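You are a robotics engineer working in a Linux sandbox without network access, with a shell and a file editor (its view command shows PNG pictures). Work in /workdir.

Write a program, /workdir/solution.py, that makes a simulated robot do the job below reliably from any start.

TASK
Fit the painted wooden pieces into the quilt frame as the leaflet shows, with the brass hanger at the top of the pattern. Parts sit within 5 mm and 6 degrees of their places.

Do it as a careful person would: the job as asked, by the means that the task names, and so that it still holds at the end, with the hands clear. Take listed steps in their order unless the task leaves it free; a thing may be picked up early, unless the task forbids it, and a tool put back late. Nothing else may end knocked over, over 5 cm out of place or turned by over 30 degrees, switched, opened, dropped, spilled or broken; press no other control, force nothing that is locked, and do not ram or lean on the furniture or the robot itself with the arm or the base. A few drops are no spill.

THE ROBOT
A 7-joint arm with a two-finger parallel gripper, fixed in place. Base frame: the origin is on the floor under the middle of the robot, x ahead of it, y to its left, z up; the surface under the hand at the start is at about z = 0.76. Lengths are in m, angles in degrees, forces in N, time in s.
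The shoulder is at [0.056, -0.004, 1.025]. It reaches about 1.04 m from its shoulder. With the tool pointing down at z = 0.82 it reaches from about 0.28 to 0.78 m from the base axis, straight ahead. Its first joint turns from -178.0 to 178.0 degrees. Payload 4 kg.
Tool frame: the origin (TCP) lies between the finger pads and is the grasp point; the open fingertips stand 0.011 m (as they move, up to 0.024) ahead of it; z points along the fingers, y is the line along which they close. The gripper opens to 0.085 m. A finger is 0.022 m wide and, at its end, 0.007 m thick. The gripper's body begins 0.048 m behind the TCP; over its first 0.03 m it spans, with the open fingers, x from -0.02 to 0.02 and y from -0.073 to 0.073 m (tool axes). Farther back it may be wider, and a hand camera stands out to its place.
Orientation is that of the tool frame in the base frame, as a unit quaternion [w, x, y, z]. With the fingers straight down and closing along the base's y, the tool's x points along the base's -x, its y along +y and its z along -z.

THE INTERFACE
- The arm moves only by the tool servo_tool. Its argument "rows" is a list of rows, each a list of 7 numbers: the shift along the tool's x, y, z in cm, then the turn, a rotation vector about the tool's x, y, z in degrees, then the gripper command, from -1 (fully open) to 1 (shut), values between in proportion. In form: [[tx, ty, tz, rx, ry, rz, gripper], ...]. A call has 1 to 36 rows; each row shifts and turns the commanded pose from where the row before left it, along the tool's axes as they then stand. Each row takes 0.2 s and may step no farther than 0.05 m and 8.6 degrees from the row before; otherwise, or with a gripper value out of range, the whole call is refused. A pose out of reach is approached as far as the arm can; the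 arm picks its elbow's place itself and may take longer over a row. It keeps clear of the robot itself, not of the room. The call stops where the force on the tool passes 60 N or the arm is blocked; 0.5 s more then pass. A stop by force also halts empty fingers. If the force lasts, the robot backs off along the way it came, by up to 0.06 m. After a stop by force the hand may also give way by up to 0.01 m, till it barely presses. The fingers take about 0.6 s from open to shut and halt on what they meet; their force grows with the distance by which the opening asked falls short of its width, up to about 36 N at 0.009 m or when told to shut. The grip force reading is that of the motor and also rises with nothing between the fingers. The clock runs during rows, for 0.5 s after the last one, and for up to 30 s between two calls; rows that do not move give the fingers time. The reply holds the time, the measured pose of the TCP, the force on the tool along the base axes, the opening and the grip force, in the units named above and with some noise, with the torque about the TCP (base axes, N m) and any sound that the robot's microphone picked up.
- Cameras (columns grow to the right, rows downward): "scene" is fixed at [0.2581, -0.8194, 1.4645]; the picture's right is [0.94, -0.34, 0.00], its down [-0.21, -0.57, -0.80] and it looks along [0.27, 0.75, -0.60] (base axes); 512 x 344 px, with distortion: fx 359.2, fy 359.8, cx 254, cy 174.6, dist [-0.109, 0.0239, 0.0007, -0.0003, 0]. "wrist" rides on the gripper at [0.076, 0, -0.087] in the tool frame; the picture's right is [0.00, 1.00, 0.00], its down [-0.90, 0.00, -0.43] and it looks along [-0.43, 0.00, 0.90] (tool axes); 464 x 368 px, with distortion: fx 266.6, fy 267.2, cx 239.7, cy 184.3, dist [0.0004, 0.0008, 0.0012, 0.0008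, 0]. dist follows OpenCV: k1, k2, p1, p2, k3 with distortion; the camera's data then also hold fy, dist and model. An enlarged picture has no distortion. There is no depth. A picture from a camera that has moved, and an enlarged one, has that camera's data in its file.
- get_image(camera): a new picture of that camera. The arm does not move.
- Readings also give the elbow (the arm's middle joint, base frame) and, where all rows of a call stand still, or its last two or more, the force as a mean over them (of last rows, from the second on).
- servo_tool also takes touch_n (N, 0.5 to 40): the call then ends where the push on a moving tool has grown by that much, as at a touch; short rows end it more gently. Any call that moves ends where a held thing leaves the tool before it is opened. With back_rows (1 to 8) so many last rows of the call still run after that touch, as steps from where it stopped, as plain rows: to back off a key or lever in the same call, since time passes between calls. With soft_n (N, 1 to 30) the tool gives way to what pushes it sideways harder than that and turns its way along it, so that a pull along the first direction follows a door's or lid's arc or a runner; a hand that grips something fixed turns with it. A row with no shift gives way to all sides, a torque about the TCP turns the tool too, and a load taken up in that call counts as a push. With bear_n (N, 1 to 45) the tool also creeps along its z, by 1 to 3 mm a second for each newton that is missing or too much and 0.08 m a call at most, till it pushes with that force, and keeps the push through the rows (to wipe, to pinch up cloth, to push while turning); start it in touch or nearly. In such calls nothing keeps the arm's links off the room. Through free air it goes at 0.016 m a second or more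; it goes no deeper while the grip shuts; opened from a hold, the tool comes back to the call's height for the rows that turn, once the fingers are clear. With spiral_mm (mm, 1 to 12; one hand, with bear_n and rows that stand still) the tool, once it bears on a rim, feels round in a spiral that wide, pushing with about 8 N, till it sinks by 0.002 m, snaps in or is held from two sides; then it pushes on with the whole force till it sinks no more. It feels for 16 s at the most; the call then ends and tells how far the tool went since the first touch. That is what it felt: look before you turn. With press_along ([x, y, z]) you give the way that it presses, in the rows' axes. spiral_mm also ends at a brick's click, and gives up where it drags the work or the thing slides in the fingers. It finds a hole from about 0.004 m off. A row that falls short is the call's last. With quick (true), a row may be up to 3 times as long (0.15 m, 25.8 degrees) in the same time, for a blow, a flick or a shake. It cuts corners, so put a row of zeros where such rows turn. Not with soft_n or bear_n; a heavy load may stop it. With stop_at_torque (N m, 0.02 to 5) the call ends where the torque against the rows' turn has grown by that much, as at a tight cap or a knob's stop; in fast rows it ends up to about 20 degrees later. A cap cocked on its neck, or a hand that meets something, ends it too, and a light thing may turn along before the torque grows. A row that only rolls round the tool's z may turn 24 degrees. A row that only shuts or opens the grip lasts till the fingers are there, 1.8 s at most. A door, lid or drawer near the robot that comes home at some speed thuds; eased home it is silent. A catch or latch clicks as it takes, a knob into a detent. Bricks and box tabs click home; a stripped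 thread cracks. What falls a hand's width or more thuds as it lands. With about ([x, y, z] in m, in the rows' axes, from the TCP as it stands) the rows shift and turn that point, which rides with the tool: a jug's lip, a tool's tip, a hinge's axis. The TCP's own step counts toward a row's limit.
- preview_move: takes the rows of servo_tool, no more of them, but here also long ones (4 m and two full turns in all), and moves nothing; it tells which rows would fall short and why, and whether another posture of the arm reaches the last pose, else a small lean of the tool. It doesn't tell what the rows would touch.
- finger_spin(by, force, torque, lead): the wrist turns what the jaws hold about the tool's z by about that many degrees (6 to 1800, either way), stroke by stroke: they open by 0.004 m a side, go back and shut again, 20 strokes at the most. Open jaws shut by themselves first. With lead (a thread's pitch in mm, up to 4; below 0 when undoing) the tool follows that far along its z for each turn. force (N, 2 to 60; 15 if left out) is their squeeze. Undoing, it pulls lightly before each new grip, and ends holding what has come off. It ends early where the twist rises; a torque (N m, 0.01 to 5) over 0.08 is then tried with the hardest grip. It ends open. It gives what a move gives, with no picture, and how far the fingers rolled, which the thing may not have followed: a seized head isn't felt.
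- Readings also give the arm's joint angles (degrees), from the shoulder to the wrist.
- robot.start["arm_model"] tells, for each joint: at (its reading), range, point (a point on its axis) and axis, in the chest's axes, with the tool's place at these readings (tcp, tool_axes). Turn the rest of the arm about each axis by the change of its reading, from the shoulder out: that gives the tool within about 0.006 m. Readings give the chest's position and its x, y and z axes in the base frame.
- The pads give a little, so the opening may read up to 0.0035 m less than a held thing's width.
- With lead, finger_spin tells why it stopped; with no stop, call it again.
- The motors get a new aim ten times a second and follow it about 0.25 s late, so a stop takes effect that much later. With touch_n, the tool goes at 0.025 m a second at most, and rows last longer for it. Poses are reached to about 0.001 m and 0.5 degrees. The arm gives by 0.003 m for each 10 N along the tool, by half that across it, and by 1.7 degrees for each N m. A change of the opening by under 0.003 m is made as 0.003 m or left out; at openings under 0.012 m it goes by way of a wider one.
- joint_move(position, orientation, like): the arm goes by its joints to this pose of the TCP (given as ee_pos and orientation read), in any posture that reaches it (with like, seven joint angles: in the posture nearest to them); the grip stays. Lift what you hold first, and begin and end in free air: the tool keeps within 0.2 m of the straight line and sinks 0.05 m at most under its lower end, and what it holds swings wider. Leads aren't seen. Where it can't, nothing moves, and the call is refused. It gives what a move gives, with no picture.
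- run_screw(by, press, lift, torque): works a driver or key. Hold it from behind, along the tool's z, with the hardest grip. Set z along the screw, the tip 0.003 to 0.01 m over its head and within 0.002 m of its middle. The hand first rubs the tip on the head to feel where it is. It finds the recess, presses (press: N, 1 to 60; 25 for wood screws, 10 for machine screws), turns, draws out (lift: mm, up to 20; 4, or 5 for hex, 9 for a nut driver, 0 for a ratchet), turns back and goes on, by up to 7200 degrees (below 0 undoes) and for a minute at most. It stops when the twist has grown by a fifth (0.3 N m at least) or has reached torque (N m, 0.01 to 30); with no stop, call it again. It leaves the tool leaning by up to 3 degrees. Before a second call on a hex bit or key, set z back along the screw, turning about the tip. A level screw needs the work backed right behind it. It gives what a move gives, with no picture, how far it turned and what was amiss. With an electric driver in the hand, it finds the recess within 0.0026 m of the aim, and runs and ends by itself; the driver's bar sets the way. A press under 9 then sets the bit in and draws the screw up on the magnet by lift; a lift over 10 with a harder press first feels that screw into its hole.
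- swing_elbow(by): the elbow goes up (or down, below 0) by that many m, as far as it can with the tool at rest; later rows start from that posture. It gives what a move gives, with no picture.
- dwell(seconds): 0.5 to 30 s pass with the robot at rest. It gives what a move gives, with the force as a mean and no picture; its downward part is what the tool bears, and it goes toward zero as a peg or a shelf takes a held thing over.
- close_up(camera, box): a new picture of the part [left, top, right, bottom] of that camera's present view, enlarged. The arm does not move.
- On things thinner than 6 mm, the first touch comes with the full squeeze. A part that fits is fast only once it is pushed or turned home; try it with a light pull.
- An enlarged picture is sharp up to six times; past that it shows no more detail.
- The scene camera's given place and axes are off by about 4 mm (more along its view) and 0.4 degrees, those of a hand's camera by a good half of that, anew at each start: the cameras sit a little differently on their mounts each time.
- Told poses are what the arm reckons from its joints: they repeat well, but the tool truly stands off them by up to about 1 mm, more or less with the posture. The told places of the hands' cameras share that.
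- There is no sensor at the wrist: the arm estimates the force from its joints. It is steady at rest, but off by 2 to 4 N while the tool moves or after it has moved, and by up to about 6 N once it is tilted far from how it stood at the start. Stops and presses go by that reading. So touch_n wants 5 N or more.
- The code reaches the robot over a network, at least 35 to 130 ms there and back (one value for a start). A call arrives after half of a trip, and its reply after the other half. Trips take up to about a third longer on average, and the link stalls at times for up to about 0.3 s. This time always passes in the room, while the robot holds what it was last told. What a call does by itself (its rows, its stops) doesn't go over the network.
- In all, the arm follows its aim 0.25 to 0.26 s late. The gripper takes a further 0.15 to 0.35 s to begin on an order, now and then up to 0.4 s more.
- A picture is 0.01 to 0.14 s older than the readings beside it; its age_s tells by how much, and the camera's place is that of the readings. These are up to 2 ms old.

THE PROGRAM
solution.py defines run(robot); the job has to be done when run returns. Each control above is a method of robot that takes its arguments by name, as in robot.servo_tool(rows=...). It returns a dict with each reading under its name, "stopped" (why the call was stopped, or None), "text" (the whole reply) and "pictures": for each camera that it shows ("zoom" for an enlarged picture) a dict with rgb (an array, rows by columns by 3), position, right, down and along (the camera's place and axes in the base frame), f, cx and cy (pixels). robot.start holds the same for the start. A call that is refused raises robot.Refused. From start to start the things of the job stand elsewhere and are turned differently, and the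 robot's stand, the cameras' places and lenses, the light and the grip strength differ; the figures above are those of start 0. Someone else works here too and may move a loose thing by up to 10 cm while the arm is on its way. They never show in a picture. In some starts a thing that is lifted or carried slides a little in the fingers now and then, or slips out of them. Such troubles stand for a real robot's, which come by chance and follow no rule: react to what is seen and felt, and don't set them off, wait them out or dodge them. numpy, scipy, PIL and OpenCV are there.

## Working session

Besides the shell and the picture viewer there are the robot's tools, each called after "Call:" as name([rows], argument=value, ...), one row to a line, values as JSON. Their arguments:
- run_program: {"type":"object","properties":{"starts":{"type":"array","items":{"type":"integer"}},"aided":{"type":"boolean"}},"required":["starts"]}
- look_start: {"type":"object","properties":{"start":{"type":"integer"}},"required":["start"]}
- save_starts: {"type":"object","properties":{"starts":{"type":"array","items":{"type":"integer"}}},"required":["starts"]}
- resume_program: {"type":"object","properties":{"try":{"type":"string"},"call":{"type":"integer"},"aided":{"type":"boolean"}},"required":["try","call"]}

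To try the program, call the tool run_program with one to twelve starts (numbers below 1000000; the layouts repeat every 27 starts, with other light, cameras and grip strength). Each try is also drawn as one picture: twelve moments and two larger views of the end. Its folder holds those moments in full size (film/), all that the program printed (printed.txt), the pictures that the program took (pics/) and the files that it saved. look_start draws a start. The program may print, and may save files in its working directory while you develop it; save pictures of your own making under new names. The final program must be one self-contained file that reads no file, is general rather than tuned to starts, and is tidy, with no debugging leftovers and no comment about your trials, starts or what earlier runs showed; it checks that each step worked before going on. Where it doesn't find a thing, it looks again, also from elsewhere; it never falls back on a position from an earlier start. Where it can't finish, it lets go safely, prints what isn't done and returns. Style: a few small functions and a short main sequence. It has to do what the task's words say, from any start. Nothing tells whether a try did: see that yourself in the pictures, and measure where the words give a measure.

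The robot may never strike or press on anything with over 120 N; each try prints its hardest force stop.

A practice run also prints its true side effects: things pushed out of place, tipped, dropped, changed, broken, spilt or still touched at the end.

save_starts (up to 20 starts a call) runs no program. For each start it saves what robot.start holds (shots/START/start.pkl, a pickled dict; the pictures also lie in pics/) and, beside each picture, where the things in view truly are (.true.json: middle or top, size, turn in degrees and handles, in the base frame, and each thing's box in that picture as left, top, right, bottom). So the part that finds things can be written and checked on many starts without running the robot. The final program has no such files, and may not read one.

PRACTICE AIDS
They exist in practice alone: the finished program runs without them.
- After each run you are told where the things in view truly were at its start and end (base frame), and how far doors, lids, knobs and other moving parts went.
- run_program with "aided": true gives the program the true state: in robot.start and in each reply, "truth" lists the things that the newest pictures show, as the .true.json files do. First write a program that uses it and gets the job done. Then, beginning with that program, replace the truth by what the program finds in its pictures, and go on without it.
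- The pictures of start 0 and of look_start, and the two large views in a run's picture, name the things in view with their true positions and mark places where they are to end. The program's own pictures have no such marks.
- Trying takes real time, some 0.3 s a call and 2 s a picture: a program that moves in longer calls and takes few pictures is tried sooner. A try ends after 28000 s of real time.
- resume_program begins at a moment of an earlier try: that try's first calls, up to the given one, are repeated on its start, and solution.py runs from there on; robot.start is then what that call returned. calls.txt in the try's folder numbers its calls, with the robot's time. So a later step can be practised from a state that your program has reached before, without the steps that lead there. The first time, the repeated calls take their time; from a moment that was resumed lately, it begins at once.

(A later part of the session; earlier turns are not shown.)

View /workdir/v/m.png

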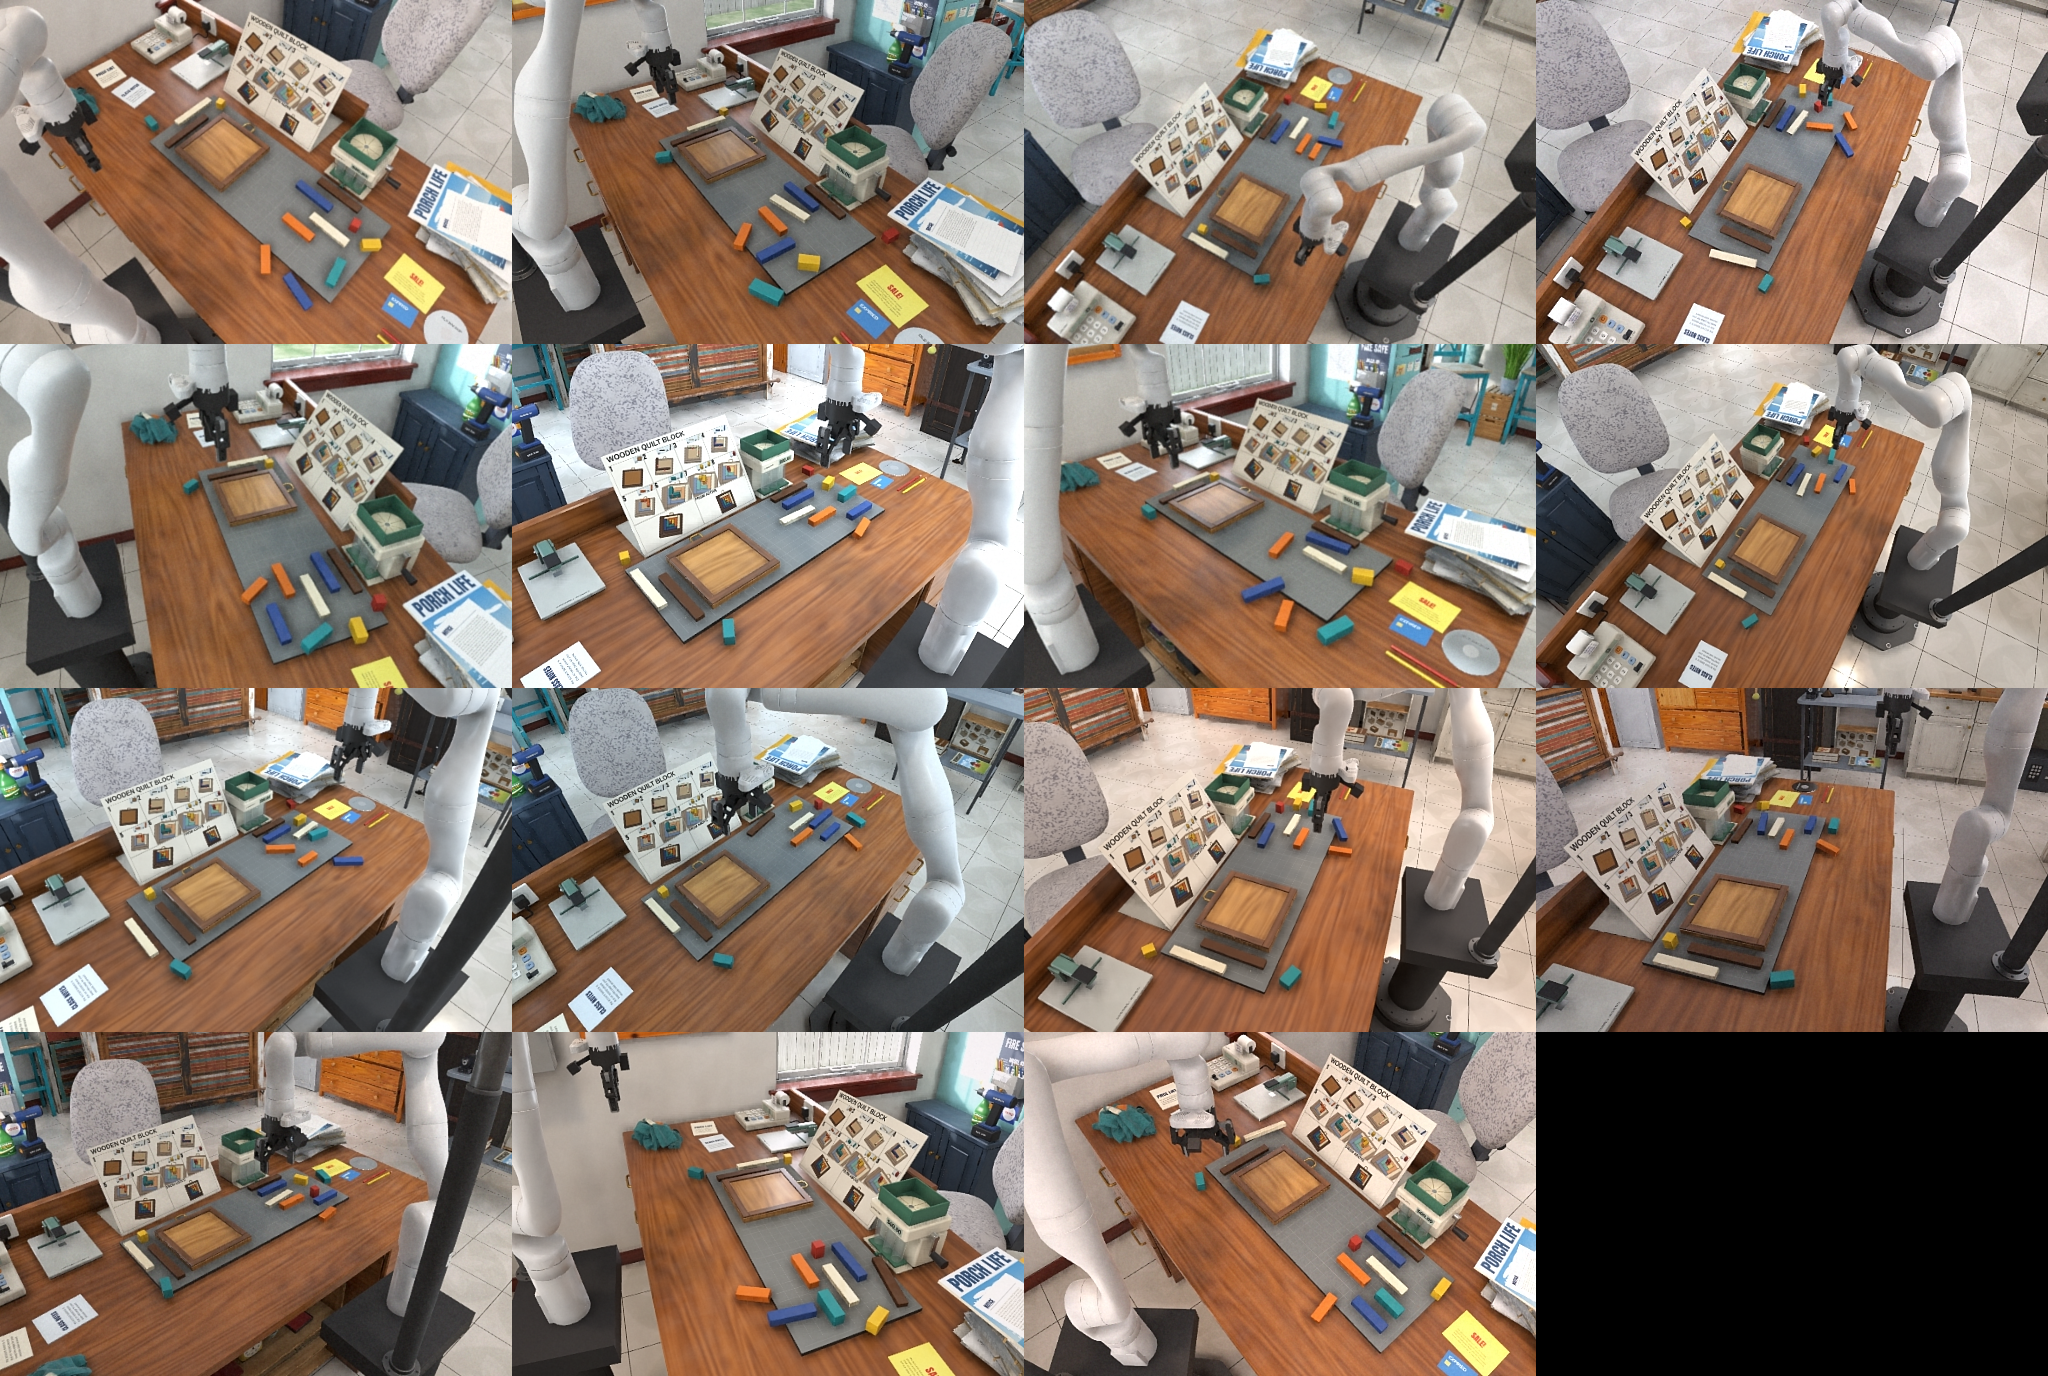

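```bash
cd /workdir; cat > solution.py <<'E'
import numpy as np, cv2
from scipy.spatial.transform import Rotation as Rot
def pose(r):
    q=r['orientation']; return np.array(r['ee_pos']),Rot.from_quat([q[1],q[2],q[3],q[0]]).as_matrix()
def go(robot,r,p,R,g=-1):
    p0,R0=pose(r)
    rv=Rot.from_matrix(R0.T@R).as_rotvec()
    n=int(max(np.linalg.norm(p-p0)/0.04,np.degrees(np.linalg.norm(rv))/8))+1
    rows=[]
    for i in range(n):
        Ri=R0@Rot.from_rotvec(rv*i/n).as_matrix()
        rows.append([*(Ri.T@(p-p0)/n*100),*np.degrees(rv/n),g])
    r=robot.servo_tool(rows=rows); print(r['text'], list(r['pictures'])); return r
D=np.diag([-1.,1,-1])
def run(robot):
    r=robot.start
    r=go(robot,r,np.array([0.62,0.10,1.0]),Rot.from_euler('y',-35,degrees=True).as_matrix()@D)
    r=robot.get_image(camera='wrist'); print(r['text'])
    for b in ([80,40,240,170],[230,40,390,170],[80,130,240,260],[230,130,390,260],[60,20,420,300]):
        z=robot.close_up(camera='wrist',box=b); print(z['text'],{k:(v if k!='rgb' else v.shape) for k,v in z['pictures']['zoom'].items()})
    r=go(robot,r,np.array([0.62,0.165,0.95]),D)
    r=robot.get_image(camera='wrist')
    z=robot.close_up(camera='wrist',box=[100,20,380,260])
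    r=go(robot,r,np.array([0.62,0.165,0.95]),D,1)
    r=robot.get_image(camera='wrist')
    r=robot.close_up(camera='scene',box=[150,0,300,150])
E
```

```text
(no output)
```

Call:
run_program(starts=[0], aided=true)

```text
start 0: the program crashed; ended at 2 s after 7 calls; force stops 0; side effects: none; picture: runs/004_start0/film.png
truly, at the start (base frame, m): red center block middle [0.694, -0.437, 0.773], turned -9.0 degrees; short yellow strip middle [0.734, 0.306, 0.787], turned -5.0 degrees; long yellow strip middle [0.557, -0.154, 0.787], turned 143.0 degrees; short teal strip middle [0.444, 0.404, 0.775], turned -76.0 degrees; long teal strip middle [0.643, -0.328, 0.787], turned -90.0 degrees; short orange strip middle [0.48, -0.168, 0.782], turned -95.0 degrees; long orange strip middle [0.454, -0.375, 0.782], turned -131.0 degrees; short blue strip middle [0.398, -0.245, 0.773], turned 83.0 degrees; long blue strip middle [0.652, -0.207, 0.782], turned -95.0 degrees; short cream strip middle [0.589, -0.259, 0.779], turned -95.0 degrees; long cream strip middle [0.674, 0.362, 0.779], turned -5.0 degrees; short brown strip middle [0.705, -0.222, 0.779], turned -95.0 degrees; long brown strip middle [0.594, 0.318, 0.779], turned -5.0 degrees; grey project board middle [0.601, -0.004, 0.766], turned -95.0 degrees; quilt frame middle [0.624, 0.165, 0.783], turned -95.0 degrees
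truly, at the end (base frame, m): red center block middle [0.694, -0.437, 0.773], turned -9.0 degrees; short yellow strip middle [0.734, 0.306, 0.787], turned -5.0 degrees; long yellow strip middle [0.557, -0.154, 0.787], turned 143.0 degrees; short teal strip middle [0.444, 0.404, 0.775], turned -76.0 degrees; long teal strip middle [0.643, -0.328, 0.787], turned -90.0 degrees; short orange strip middle [0.48, -0.168, 0.782], turned -95.0 degrees; long orange strip middle [0.454, -0.375, 0.782], turned -131.0 degrees; short blue strip middle [0.398, -0.245, 0.773], turned 83.0 degrees; long blue strip middle [0.652, -0.207, 0.782], turned -95.0 degrees; short cream strip middle [0.589, -0.259, 0.779], turned -95.0 degrees; long cream strip middle [0.674, 0.362, 0.779], turned -5.0 degrees; short brown strip middle [0.705, -0.222, 0.779], turned -95.0 degrees; long brown strip middle [0.594, 0.318, 0.779], turned -5.0 degrees; quilt frame middle [0.624, 0.165, 0.783], turned -95.0 degrees; grey project board middle [0.601, -0.004, 0.766], turned -95.0 degrees; leaflet middle [0.892, 0.112, 0.893], turned -92.0 degrees
orce: [-0.4, -0.8, -1.7]
torque: [0.34, -0.35, 0.03]
gripper_width: 0.0853
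gripper_force: 0.1
joint angles: [-26.7, 30.5, -60.4, 103.3, 65.2, 42.7, 114.0]
elbow: [0.2431, -0.1009, 1.3901]
joints allow a turn about the tool's z of: [360.0, -70.0]
chest position: [0.0, -0.0001, 1.0247]
chest axes: [[1.0, 0.0001, 0.0], [-0.0001, 1.0, 0.0], [0.0, 0.0, 1.0]] []
taken
2.87 times; it has an f, cx and cy of its own {'position': array([0.5078, 0.0997, 1.0282]), 'right': array([-0.0032,  1.    ,  0.0012]), 'down': array([4.921e-01, 5.000e-04, 8.706e-01]), 'along': array([ 0.8706,  0.0034, -0.4921]), 'f': 765.4, 'cx': 461.2, 'cy': 414.7, 'age_s': 0.042, 'rgb': (374, 464, 3)}
2.88 times; it has an f, cx and cy of its own {'position': array([0.5078, 0.0996, 1.0282]), 'right': array([-0.0032,  1.    ,  0.0012]), 'down': array([4.915e-01, 4.000e-04, 8.709e-01]), 'along': array([ 0.8709,  0.0033, -0.4915]), 'f': 766.9, 'cx': 29.9, 'cy': 414.8, 'age_s': 0.022, 'rgb': (374, 464, 3)}
2.88 times; it has an f, cx and cy of its own {'position': array([0.5078, 0.0995, 1.0282]), 'right': array([-0.003 ,  1.    ,  0.0013]), 'down': array([4.911e-01, 3.000e-04, 8.711e-01]), 'along': array([ 0.8711,  0.0033, -0.4911]), 'f': 767.4, 'cx': 461.6, 'cy': 156.5, 'age_s': 0.035, 'rgb': (374, 464, 3)}
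2.88 times; it has an f, cx and cy of its own {'position': array([0.5078, 0.0994, 1.0282]), 'right': array([-0.0029,  1.    ,  0.0014]), 'down': array([4.910e-01, 1.000e-04, 8.712e-01]), 'along': array([ 0.8712,  0.0032, -0.491 ]), 'f': 768.3, 'cx': 29.6, 'cy': 156.2, 'age_s': 0.038, 'rgb': (374, 464, 3)}
1.29 times; it has an f, cx and cy of its own {'position': array([0.5078, 0.0994, 1.0282]), 'right': array([-0.0028,  1.    ,  0.0014]), 'down': array([4.909e-01, 1.000e-04, 8.712e-01]), 'along': array([ 0.8712,  0.0031, -0.4909]), 'f': 343.4, 'cx': 232.0, 'cy': 218.5, 'age_s': 0.041, 'rgb': (374, 464, 3)}
Traceback (most recent call last):
  File "solution.py", line 21, in run
    r=go(robot,r,np.array([0.62,0.165,0.95]),D)
  File "solution.py", line 6, in go
    p0,R0=pose(r)
          ~~~~^^^
  File "solution.py", line 4, in pose
    q=r['orientation']; return np.array(r['ee_pos']),Rot.from_quat([q[1],q[2],q[3],q[0]]).as_matrix()
      ~^^^^^^^^^^^^^^^
KeyError: 'orientation'
```

```bash
cd /workdir; ls runs/004_start0 runs/004_start0/*/; head -c 1500 runs/004_start0/printed.txt; cat runs/004_start0/calls.txt | cut -c1-200; python -c "
import cv2,glob,numpy as np
f=sorted(glob.glob('runs/004_start0/pics/*.png'));print(f)
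ims=[cv2.resize(cv2.imread(x),(928,748),interpolation=cv2.INTER_CUBIC) for x in f if 'zoom' in x]
cv2.imwrite('v/m.png',np.vstack([np.hstack(ims[:2]),np.hstack(ims[2:4])]))
"
```

```text
runs/004_start0:
calls.txt
film
film.png
pics
printed.txt
solution.py

runs/004_start0/film/:
00_0s.png
01_0s.png
02_0s.png
03_0s.png
04_0s.png
05_0s.png
06_2s.png
07_2s.png
08_2s.png
09_2s.png
10_2s.png
11_2s.png

runs/004_start0/pics/:
000_scene.json
000_scene.png
000_wrist.json
000_wrist.png
002_wrist.json
002_wrist.png
003_zoom.json
003_zoom.png
004_zoom.json
004_zoom.png
005_zoom.json
005_zoom.png
006_zoom.json
006_zoom.png
007_zoom.json
007_zoom.png
time_s: 1.8
ee_pos: [0.6201, 0.1006, 1.0]
orientation: [0.301, -0.002, 0.954, 0.001]
force: [-0.4, -0.8, -1.7]
torque: [0.34, -0.35, 0.03]
gripper_width: 0.0853
gripper_force: 0.1
joint angles: [-26.7, 30.5, -60.4, 103.3, 65.2, 42.7, 114.0]
elbow: [0.2431, -0.1009, 1.3901]
joints allow a turn about the tool's z of: [360.0, -70.0]
chest position: [0.0, -0.0001, 1.0247]
chest axes: [[1.0, 0.0001, 0.0], [-0.0001, 1.0, 0.0], [0.0, 0.0, 1.0]] []
taken
2.87 times; it has an f, cx and cy of its own {'position': array([0.5078, 0.0997, 1.0282]), 'right': array([-0.0032,  1.    ,  0.0012]), 'down': array([4.921e-01, 5.000e-04, 8.706e-01]), 'along': array([ 0.8706,  0.0034, -0.4921]), 'f': 765.4, 'cx': 461.2, 'cy': 414.7, 'age_s': 0.042, 'rgb': (374, 464, 3)}
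2.88 times; it has an f, cx and cy of its own {'position': array([0.5078, 0.0996, 1.0282]), 'right': array([-0.0032,  1.    ,  0.0012]), 'down': array([4.915e-01, 4.000e-04, 8.709e-01]), 'along': array([ 0.8709,  0.0033, -0.4915]), 'f': 766.9, 'cx': 29.9, 'cy': 414.8, 'age_s': 0.022, 'rgb': (374, 464, 3)}
2.88 times; it has an f, cx and cy of its own {'position': array([0.5078, 0.0995, 1.0282]), 'right': array([-0.003 ,  1.    ,  0.0013]), 'down': array([4.911e-01, 3.000e-04, 8.711e-01]), 'along': array([ 0.8711,  0.0033, -0.4911]), 'f': 767.4, 'cx': 461.6, 'cy': 156.5, 'age_s': 0.035, 'rgb': (374, 464, 3)}
2.88 times; it has an f, cx and cy of its own {'position': array([0.5078, 0.0994, 1.0282]), 'right': array([-0.0029,  1.    , 1 1.8 s servo_tool
2 1.8 s get_image
3 1.9 s close_up
4 2.0 s close_up
5 2.0 s close_up
6 2.1 s close_up
7 2.2 s close_up
['runs/004_start0/pics/000_scene.png', 'runs/004_start0/pics/000_wrist.png', 'runs/004_start0/pics/002_wrist.png', 'runs/004_start0/pics/003_zoom.png', 'runs/004_start0/pics/004_zoom.png', 'runs/004_start0/pics/005_zoom.png', 'runs/004_start0/pics/006_zoom.png', 'runs/004_start0/pics/007_zoom.png']
```

View /workdir/v/m.png

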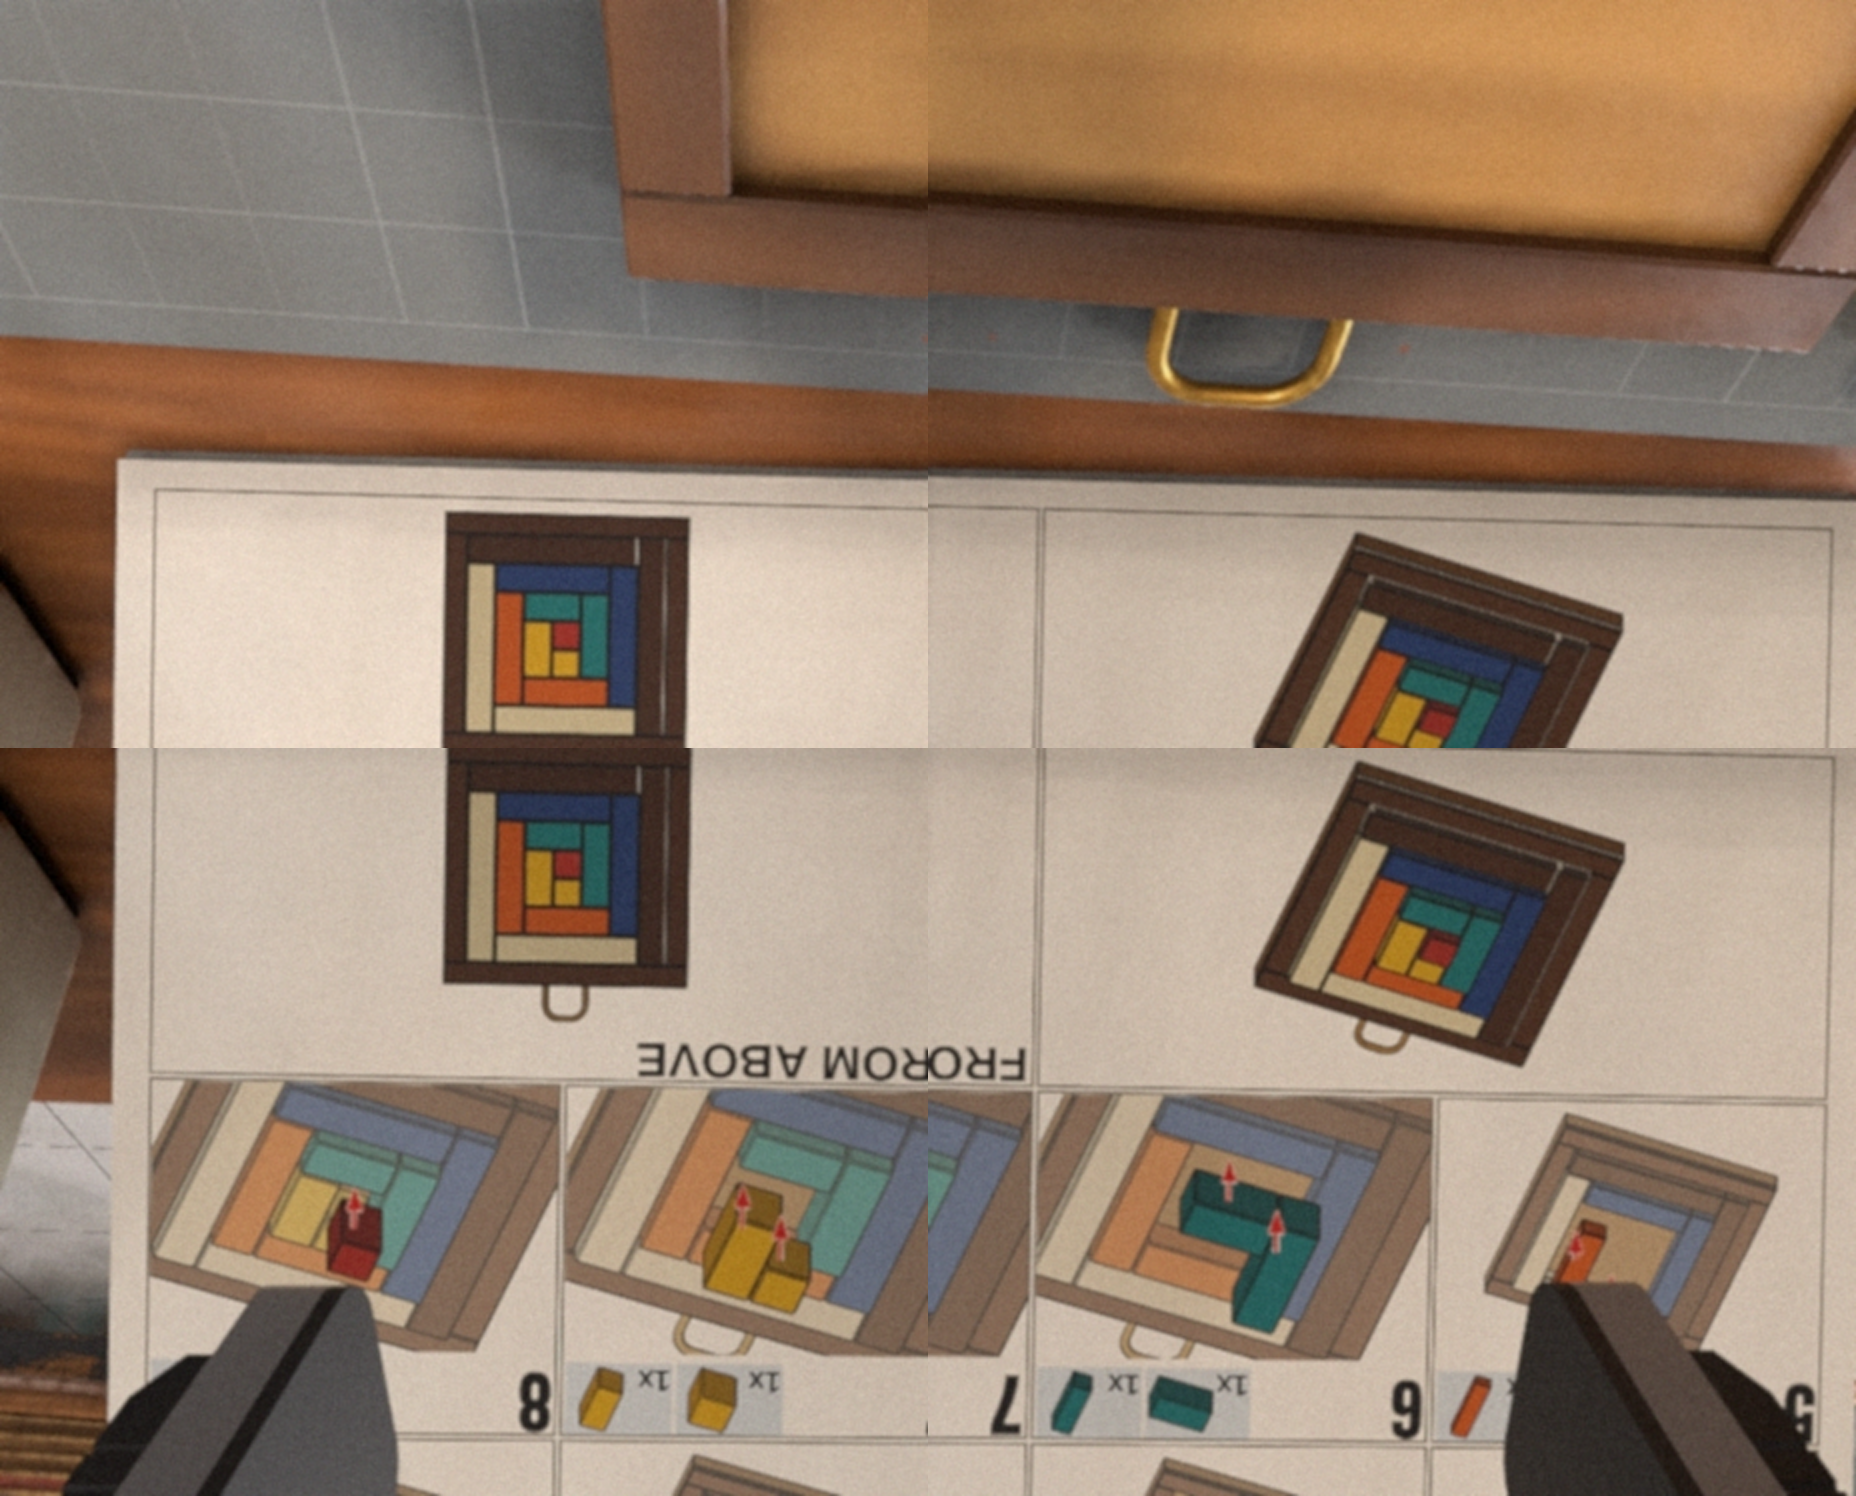

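```bash
cd /workdir; cat > solution.py <<'E'
import numpy as np, cv2
from scipy.spatial.transform import Rotation as Rot
def pose(r):
    q=r['orientation']; return np.array(r['ee_pos']),Rot.from_quat([q[1],q[2],q[3],q[0]]).as_matrix()
def go(robot,r,p,R,g=-1):
    p0,R0=pose(r)
    rv=Rot.from_matrix(R0.T@R).as_rotvec()
    n=int(max(np.linalg.norm(p-p0)/0.04,np.degrees(np.linalg.norm(rv))/8))+1
    rows=[]
    for i in range(n):
        Ri=R0@Rot.from_rotvec(rv*i/n).as_matrix()
        rows.append([*(Ri.T@(p-p0)/n*100),*np.degrees(rv/n),g])
    rows+=[[0,0,0,0,0,0,g]]*3
    r=robot.servo_tool(rows=rows); return r
D=np.diag([-1.,1,-1])
def run(robot):
    r=robot.start
    r=go(robot,r,np.array([0.66,0.11,1.08]),Rot.from_euler('y',-45,degrees=True).as_matrix()@D)
    robot.get_image(camera='wrist')
    for b in ([80,110,240,240],[230,110,390,240],[80,20,240,150],[230,20,390,150]):
        z=robot.close_up(camera='wrist',box=b)
    r=go(robot,r,np.array([0.62,0.165,0.95]),D)
    robot.get_image(camera='wrist')
    z=robot.close_up(camera='wrist',box=[100,20,380,260])
    r=go(robot,r,np.array([0.62,0.165,0.95]),D,1)
    print(r['text'])
    robot.get_image(camera='wrist')
    robot.close_up(camera='scene',box=[200,40,330,170])
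    print(robot.preview_move(rows=[[-30,0,10,0,0,0,1]])['text'])
    print(robot.preview_move(rows=[[-3,0,10,0,0,0,1]]))
E
```

```text
(no output)
```

Call:
run_program(starts=[0], aided=true)

```text
start 0: the program ran to its end; ended at 7 s after 14 calls; force stops 0; side effects: none; picture: runs/005_start0/film.png
truly, at the start (base frame, m): red center block middle [0.694, -0.437, 0.773], turned -9.0 degrees; short yellow strip middle [0.734, 0.306, 0.787], turned -5.0 degrees; long yellow strip middle [0.557, -0.154, 0.787], turned 143.0 degrees; short teal strip middle [0.444, 0.404, 0.775], turned -76.0 degrees; long teal strip middle [0.643, -0.328, 0.787], turned -90.0 degrees; short orange strip middle [0.48, -0.168, 0.782], turned -95.0 degrees; long orange strip middle [0.454, -0.375, 0.782], turned -131.0 degrees; short blue strip middle [0.398, -0.245, 0.773], turned 83.0 degrees; long blue strip middle [0.652, -0.207, 0.782], turned -95.0 degrees; short cream strip middle [0.589, -0.259, 0.779], turned -95.0 degrees; long cream strip middle [0.674, 0.362, 0.779], turned -5.0 degrees; short brown strip middle [0.705, -0.222, 0.779], turned -95.0 degrees; long brown strip middle [0.594, 0.318, 0.779], turned -5.0 degrees; grey project board middle [0.601, -0.004, 0.766], turned -95.0 degrees; quilt frame middle [0.624, 0.165, 0.783], turned -95.0 degrees
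truly, at the end (base frame, m): red center block middle [0.694, -0.437, 0.773], turned -9.0 degrees; short yellow strip middle [0.734, 0.306, 0.787], turned -5.0 degrees; long yellow strip middle [0.557, -0.154, 0.787], turned 143.0 degrees; short teal strip middle [0.444, 0.404, 0.775], turned -76.0 degrees; long teal strip middle [0.643, -0.328, 0.787], turned -90.0 degrees; short orange strip middle [0.48, -0.168, 0.782], turned -95.0 degrees; long orange strip middle [0.454, -0.375, 0.782], turned -131.0 degrees; short blue strip middle [0.398, -0.245, 0.773], turned 83.0 degrees; long blue strip middle [0.652, -0.207, 0.782], turned -95.0 degrees; short cream strip middle [0.589, -0.259, 0.779], turned -95.0 degrees; long cream strip middle [0.674, 0.362, 0.779], turned -5.0 degrees; short brown strip middle [0.705, -0.222, 0.779], turned -95.0 degrees; long brown strip middle [0.594, 0.318, 0.779], turned -5.0 degrees; quilt frame middle [0.624, 0.165, 0.783], turned -95.0 degrees; grey project board middle [0.601, -0.004, 0.766], turned -95.0 degrees; leaflet middle [0.892, 0.112, 0.893], turned -92.0 degrees
ast pose from here)
{'stopped': None, 'text': 'every row is in reach', 'every row is in reach': '', 'truth': [{'name': 'red center block', 'centre': [0.694, -0.437, 0.773], 'size': [0.026, 0.026, 0.04], 'yaw': -9.0, 'tilt': 90, 'foot_top_z': [0.76, 0.786]}, {'name': 'short yellow strip', 'centre': [0.734, 0.306, 0.787], 'size': [0.026, 0.026, 0.031], 'yaw': -5.0, 'tilt': 0, 'foot_top_z': [0.772, 0.803]}, {'name': 'long yellow strip', 'centre': [0.557, -0.154, 0.787], 'size': [0.052, 0.026, 0.031], 'yaw': 143.0, 'tilt': 0, 'foot_top_z': [0.772, 0.803]}, {'name': 'short teal strip', 'centre': [0.444, 0.404, 0.775], 'size': [0.052, 0.026, 0.031], 'yaw': -76.0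, 'tilt': 0, 'foot_top_z': [0.76, 0.791]}, {'name': 'long teal strip', 'centre': [0.643, -0.328, 0.787], 'size': [0.078, 0.026, 0.031], 'yaw': -90.0, 'tilt': 0, 'foot_top_z': [0.772, 0.803]}, {'name': 'short orange strip', 'centre': [0.48, -0.168, 0.782], 'size': [0.078, 0.026, 0.021], 'yaw': -95.0, 'tilt': 0, 'foot_top_z': [0.772, 0.793]}, {'name': 'long orange strip', 'centre': [0.454, -0.375, 0.782], 'size': [0.104, 0.026, 0.021], 'yaw': -131.0, 'tilt': 0, 'foot_top_z': [0.772, 0.793]}, {'name': 'short blue strip', 'centre': [0.398, -0.245, 0.773], 'size': [0.104, 0.026, 0.021], 'yaw': 83.0, 'tilt': 90, 'foot_top_z': [0.76, 0.786]}, {'name': 'long blue strip', 'centre': [0.652, -0.207, 0.782], 'size': [0.13, 0.026, 0.021], 'yaw': -95.0, 'tilt': 0, 'foot_top_z': [0.772, 0.793]}, {'name': 'short cream strip', 'centre': [0.589, -0.259, 0.779], 'size': [0.13, 0.026, 0.014], 'yaw': -95.0, 'tilt': 0, 'foot_top_z': [0.772, 0.786]}, {'name': 'long cream strip', 'centre': [0.674, 0.362, 0.779], 'size': [0.156, 0.026, 0.014], 'yaw': -5.0, 'tilt': 0, 'foot_top_z': [0.772, 0.786]}, {'name': 'short brown strip', 'centre': [0.705, -0.222, 0.779], 'size': [0.156, 0.026, 0.014], 'yaw': -95.0, 'tilt': 0, 'foot_top_z': [0.772, 0.786]}, {'name': 'long brown strip', 'centre': [0.594, 0.318, 0.779], 'size': [0.182, 0.026, 0.014], 'yaw': -5.0, 'tilt': 0, 'foot_top_z': [0.772, 0.786]}, {'name': 'quilt frame', 'centre': [0.624, 0.165, 0.783], 'size': [0.222, 0.256, 0.023], 'yaw': -95.0, 'tilt': 0, 'foot_top_z': [0.772, 0.795]}, {'name': 'grey project board', 'centre': [0.601, -0.004, 0.766], 'size': [0.77, 0.3, 0.012], 'yaw': -95.0, 'tilt': 0, 'foot_top_z': [0.76, 0.772]}, {'name': 'leaflet', 'centre': [0.892, 0.112, 0.893], 'size': [0.42, 0.193, 0.265], 'yaw': -92.0, 'tilt': 0, 'foot_top_z':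 [0.76, 1.025]}], 'pictures': {}}
```

```bash
cd /workdir; cut -c1-400 runs/005_start0/printed.txt; python -c "
import cv2,glob,numpy as np
f=sorted(glob.glob('runs/005_start0/pics/*.png'));print(f)
ims=[cv2.resize(cv2.imread(x),(800,645),interpolation=cv2.INTER_CUBIC) for x in f if 'zoom' in x]
cv2.imwrite('v/m.png',np.vstack([np.hstack(ims[2:4]),np.hstack(ims[:2])])[::-1,::-1])
ims=[cv2.resize(cv2.imread(x),(696,552),interpolation=cv2.INTER_CUBIC) for x in f[-4:]]
cv2.imwrite('v/n.png',np.vstack([np.hstack(ims[:2]),np.hstack(ims[2:4])]))
"
```

```text
time_s: 6.8
ee_pos: [0.6204, 0.1654, 0.9506]
orientation: [0.0, 0.001, 1.0, -0.001]
force: [-0.1, -0.3, -1.2]
mean force: [0.11, -0.31, -1.24]
torque: [0.04, -0.15, 0.02]
gripper_width: 0.0
gripper_force: 28.8
joint angles: [-6.9, 53.4, -59.0, 61.4, 43.8, 85.6, 137.7]
elbow: [0.3912, -0.0481, 1.2799]
joints allow a turn about the tool's z of: [350.0, -40.0]
chest position: [0.0, -0.0001, 1.0247]
chest axes: [[1.0, 0.0, 0.0], [0.0, 1.0, 0.0], [0.0, 0.0, 1.0]]
would fall short: row 1 (row 1: joint 4 at its end (1 is at the shoulder); short by 0.179 m and 0.0 degrees; no clear posture reaches the last pose from here)
{'stopped': None, 'text': 'every row is in reach', 'every row is in reach': '', 'truth': [{'name': 'red center block', 'centre': [0.694, -0.437, 0.773], 'size': [0.026, 0.026, 0.04], 'yaw': -9.0, 'tilt': 90, 'foot_top_z': [0.76, 0.786]}, {'name': 'short yellow strip', 'centre': [0.734, 0.306, 0.787], 'size': [0.026, 0.026, 0.031], 'yaw': -5.0, 'tilt': 0, 'foot_top_z': [0.772, 0.803]}, {'name': 'lo
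['runs/005_start0/pics/000_scene.png', 'runs/005_start0/pics/000_wrist.png', 'runs/005_start0/pics/002_wrist.png', 'runs/005_start0/pics/003_zoom.png', 'runs/005_start0/pics/004_zoom.png', 'runs/005_start0/pics/005_zoom.png', 'runs/005_start0/pics/006_zoom.png', 'runs/005_start0/pics/009_wrist.png', 'runs/005_start0/pics/010_zoom.png', 'runs/005_start0/pics/012_wrist.png', 'runs/005_start0/pics/013_zoom.png']
```

View /workdir/v/m.png

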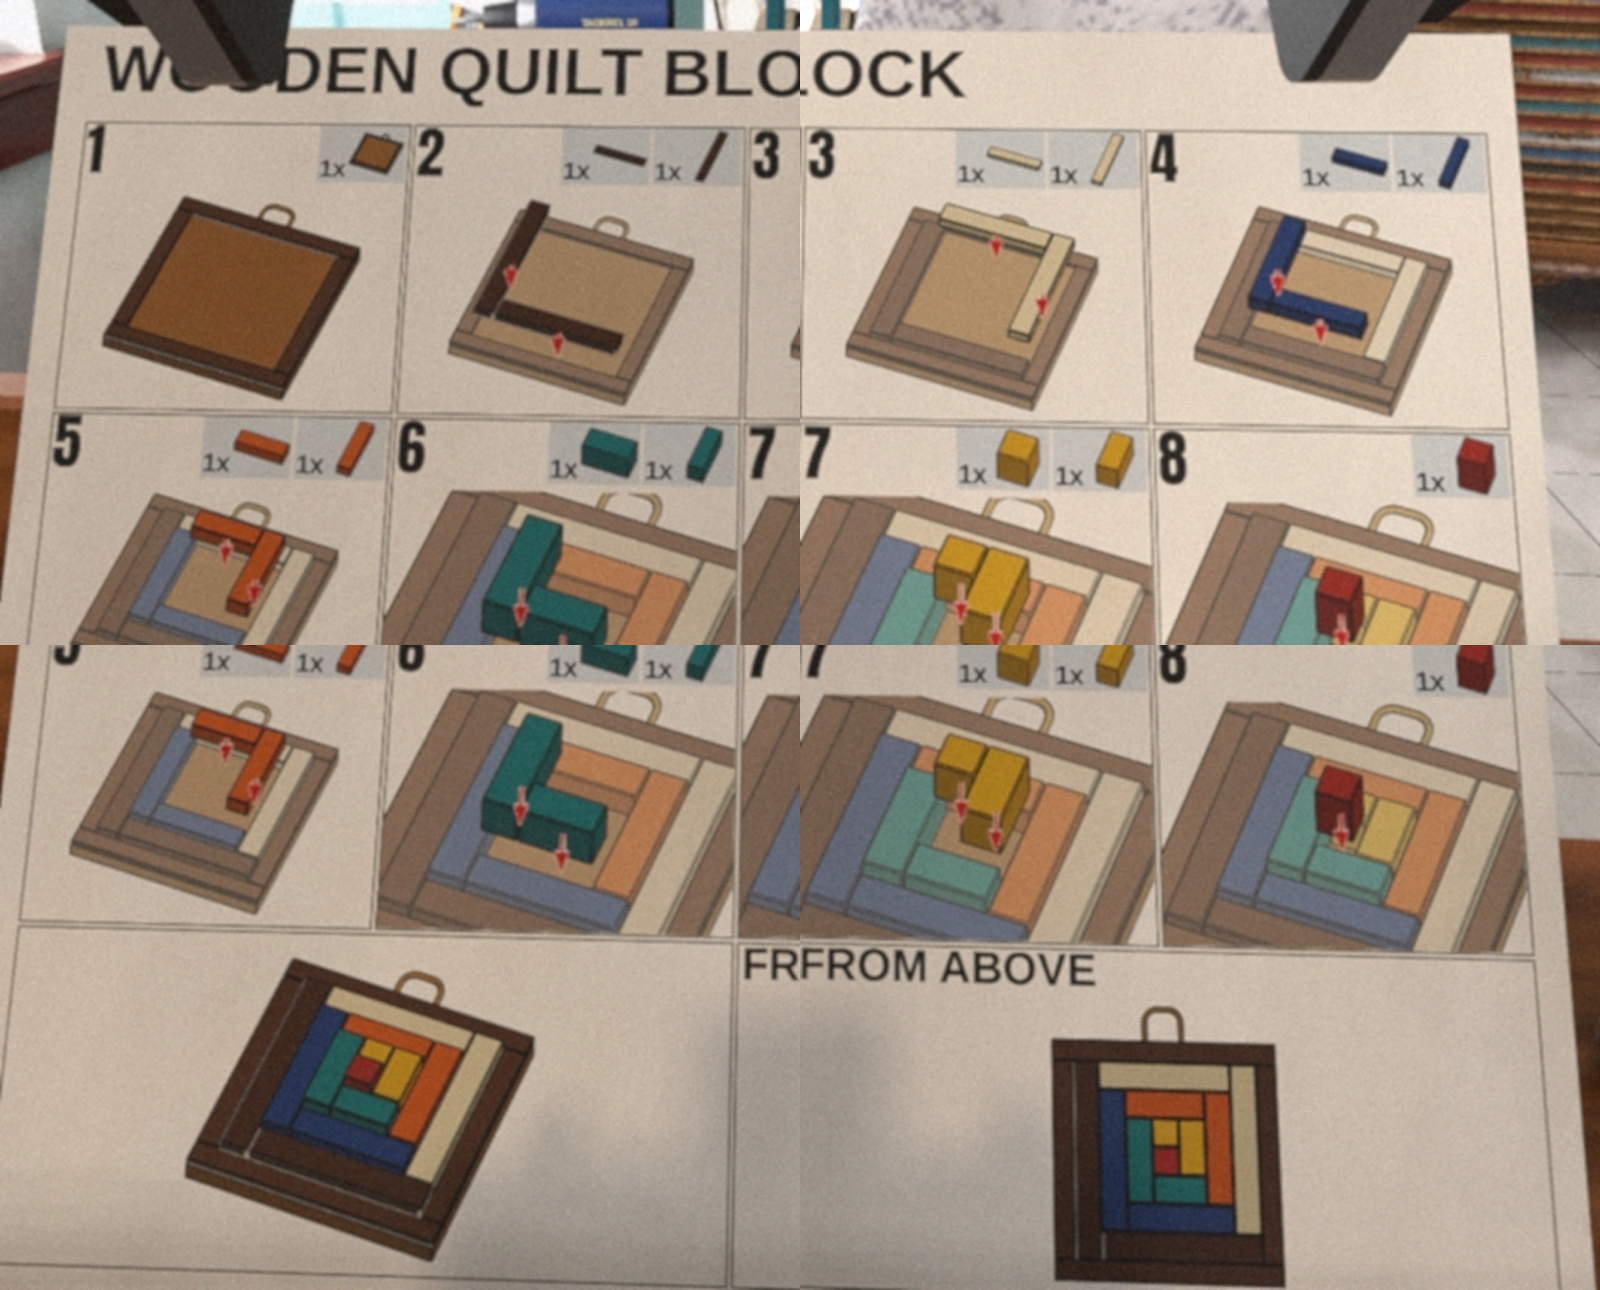

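View /workdir/v/n.png

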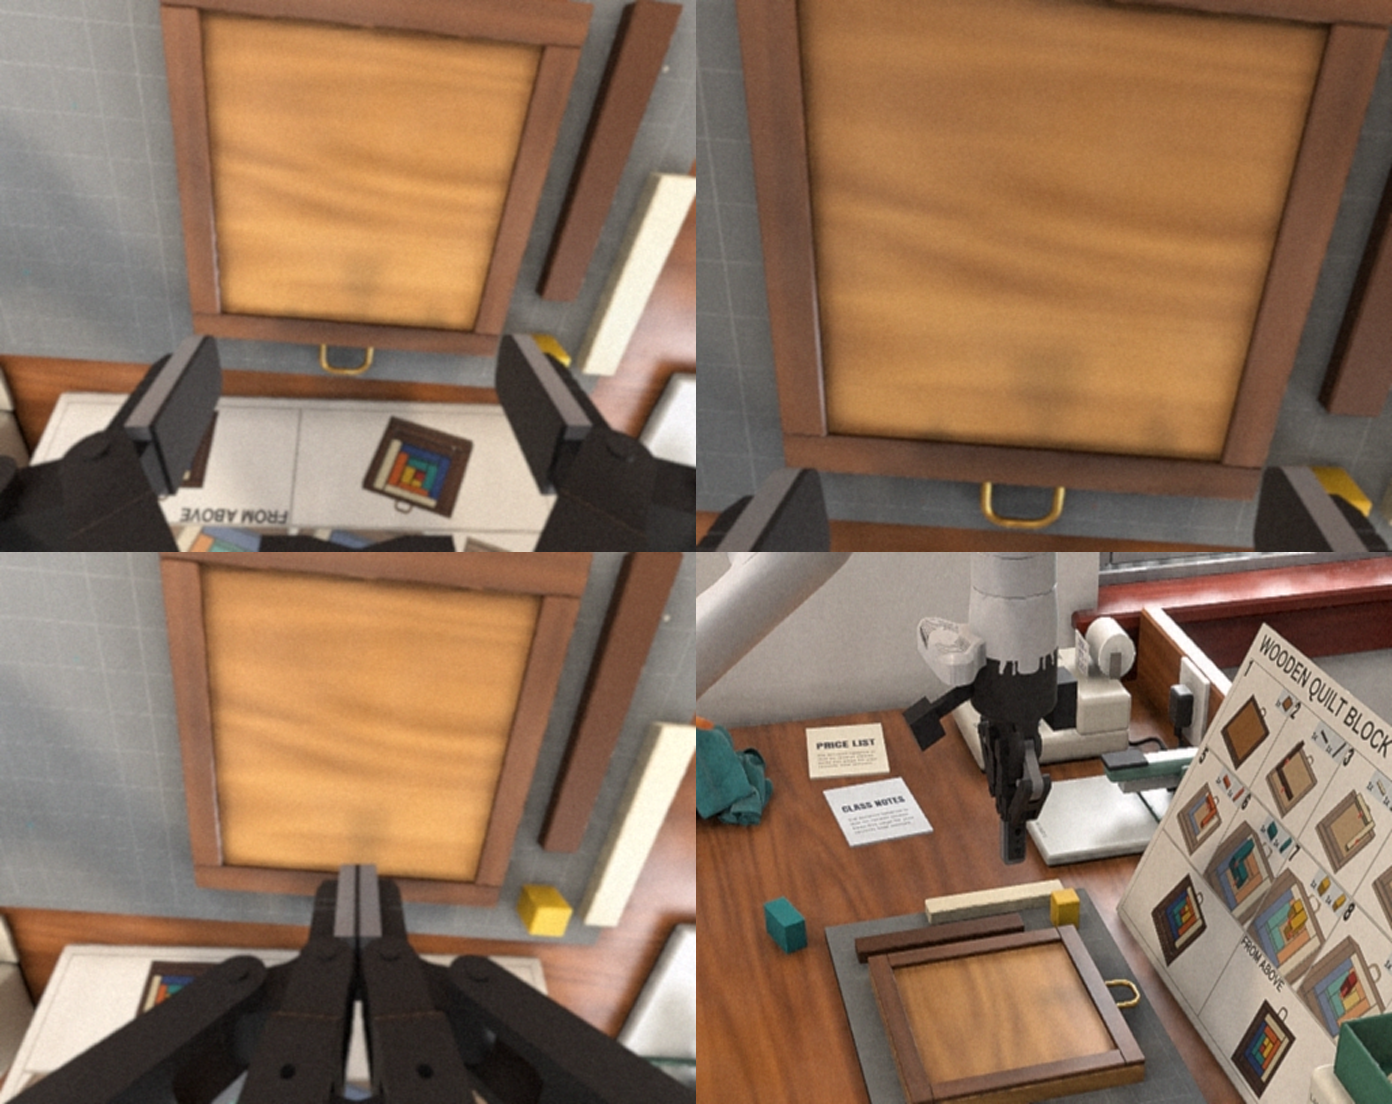

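Call:
save_starts(starts=[27,28,37,54,1000,1001,2002,50003,123456,999999])

```text
shots/27: start.pkl, pics/000_scene.true.json, pics/000_wrist.true.json
shots/28: start.pkl, pics/000_scene.true.json, pics/000_wrist.true.json
shots/37: start.pkl, pics/000_scene.true.json, pics/000_wrist.true.json
shots/54: start.pkl, pics/000_scene.true.json, pics/000_wrist.true.json
shots/1000: start.pkl, pics/000_scene.true.json, pics/000_wrist.true.json
shots/1001: start.pkl, pics/000_scene.true.json, pics/000_wrist.true.json
shots/2002: start.pkl, pics/000_scene.true.json, pics/000_wrist.true.json
shots/50003: start.pkl, pics/000_scene.true.json, pics/000_wrist.true.json
shots/123456: start.pkl, pics/000_scene.true.json, pics/000_wrist.true.json
shots/999999: start.pkl, pics/000_scene.true.json, pics/000_wrist.true.json
```

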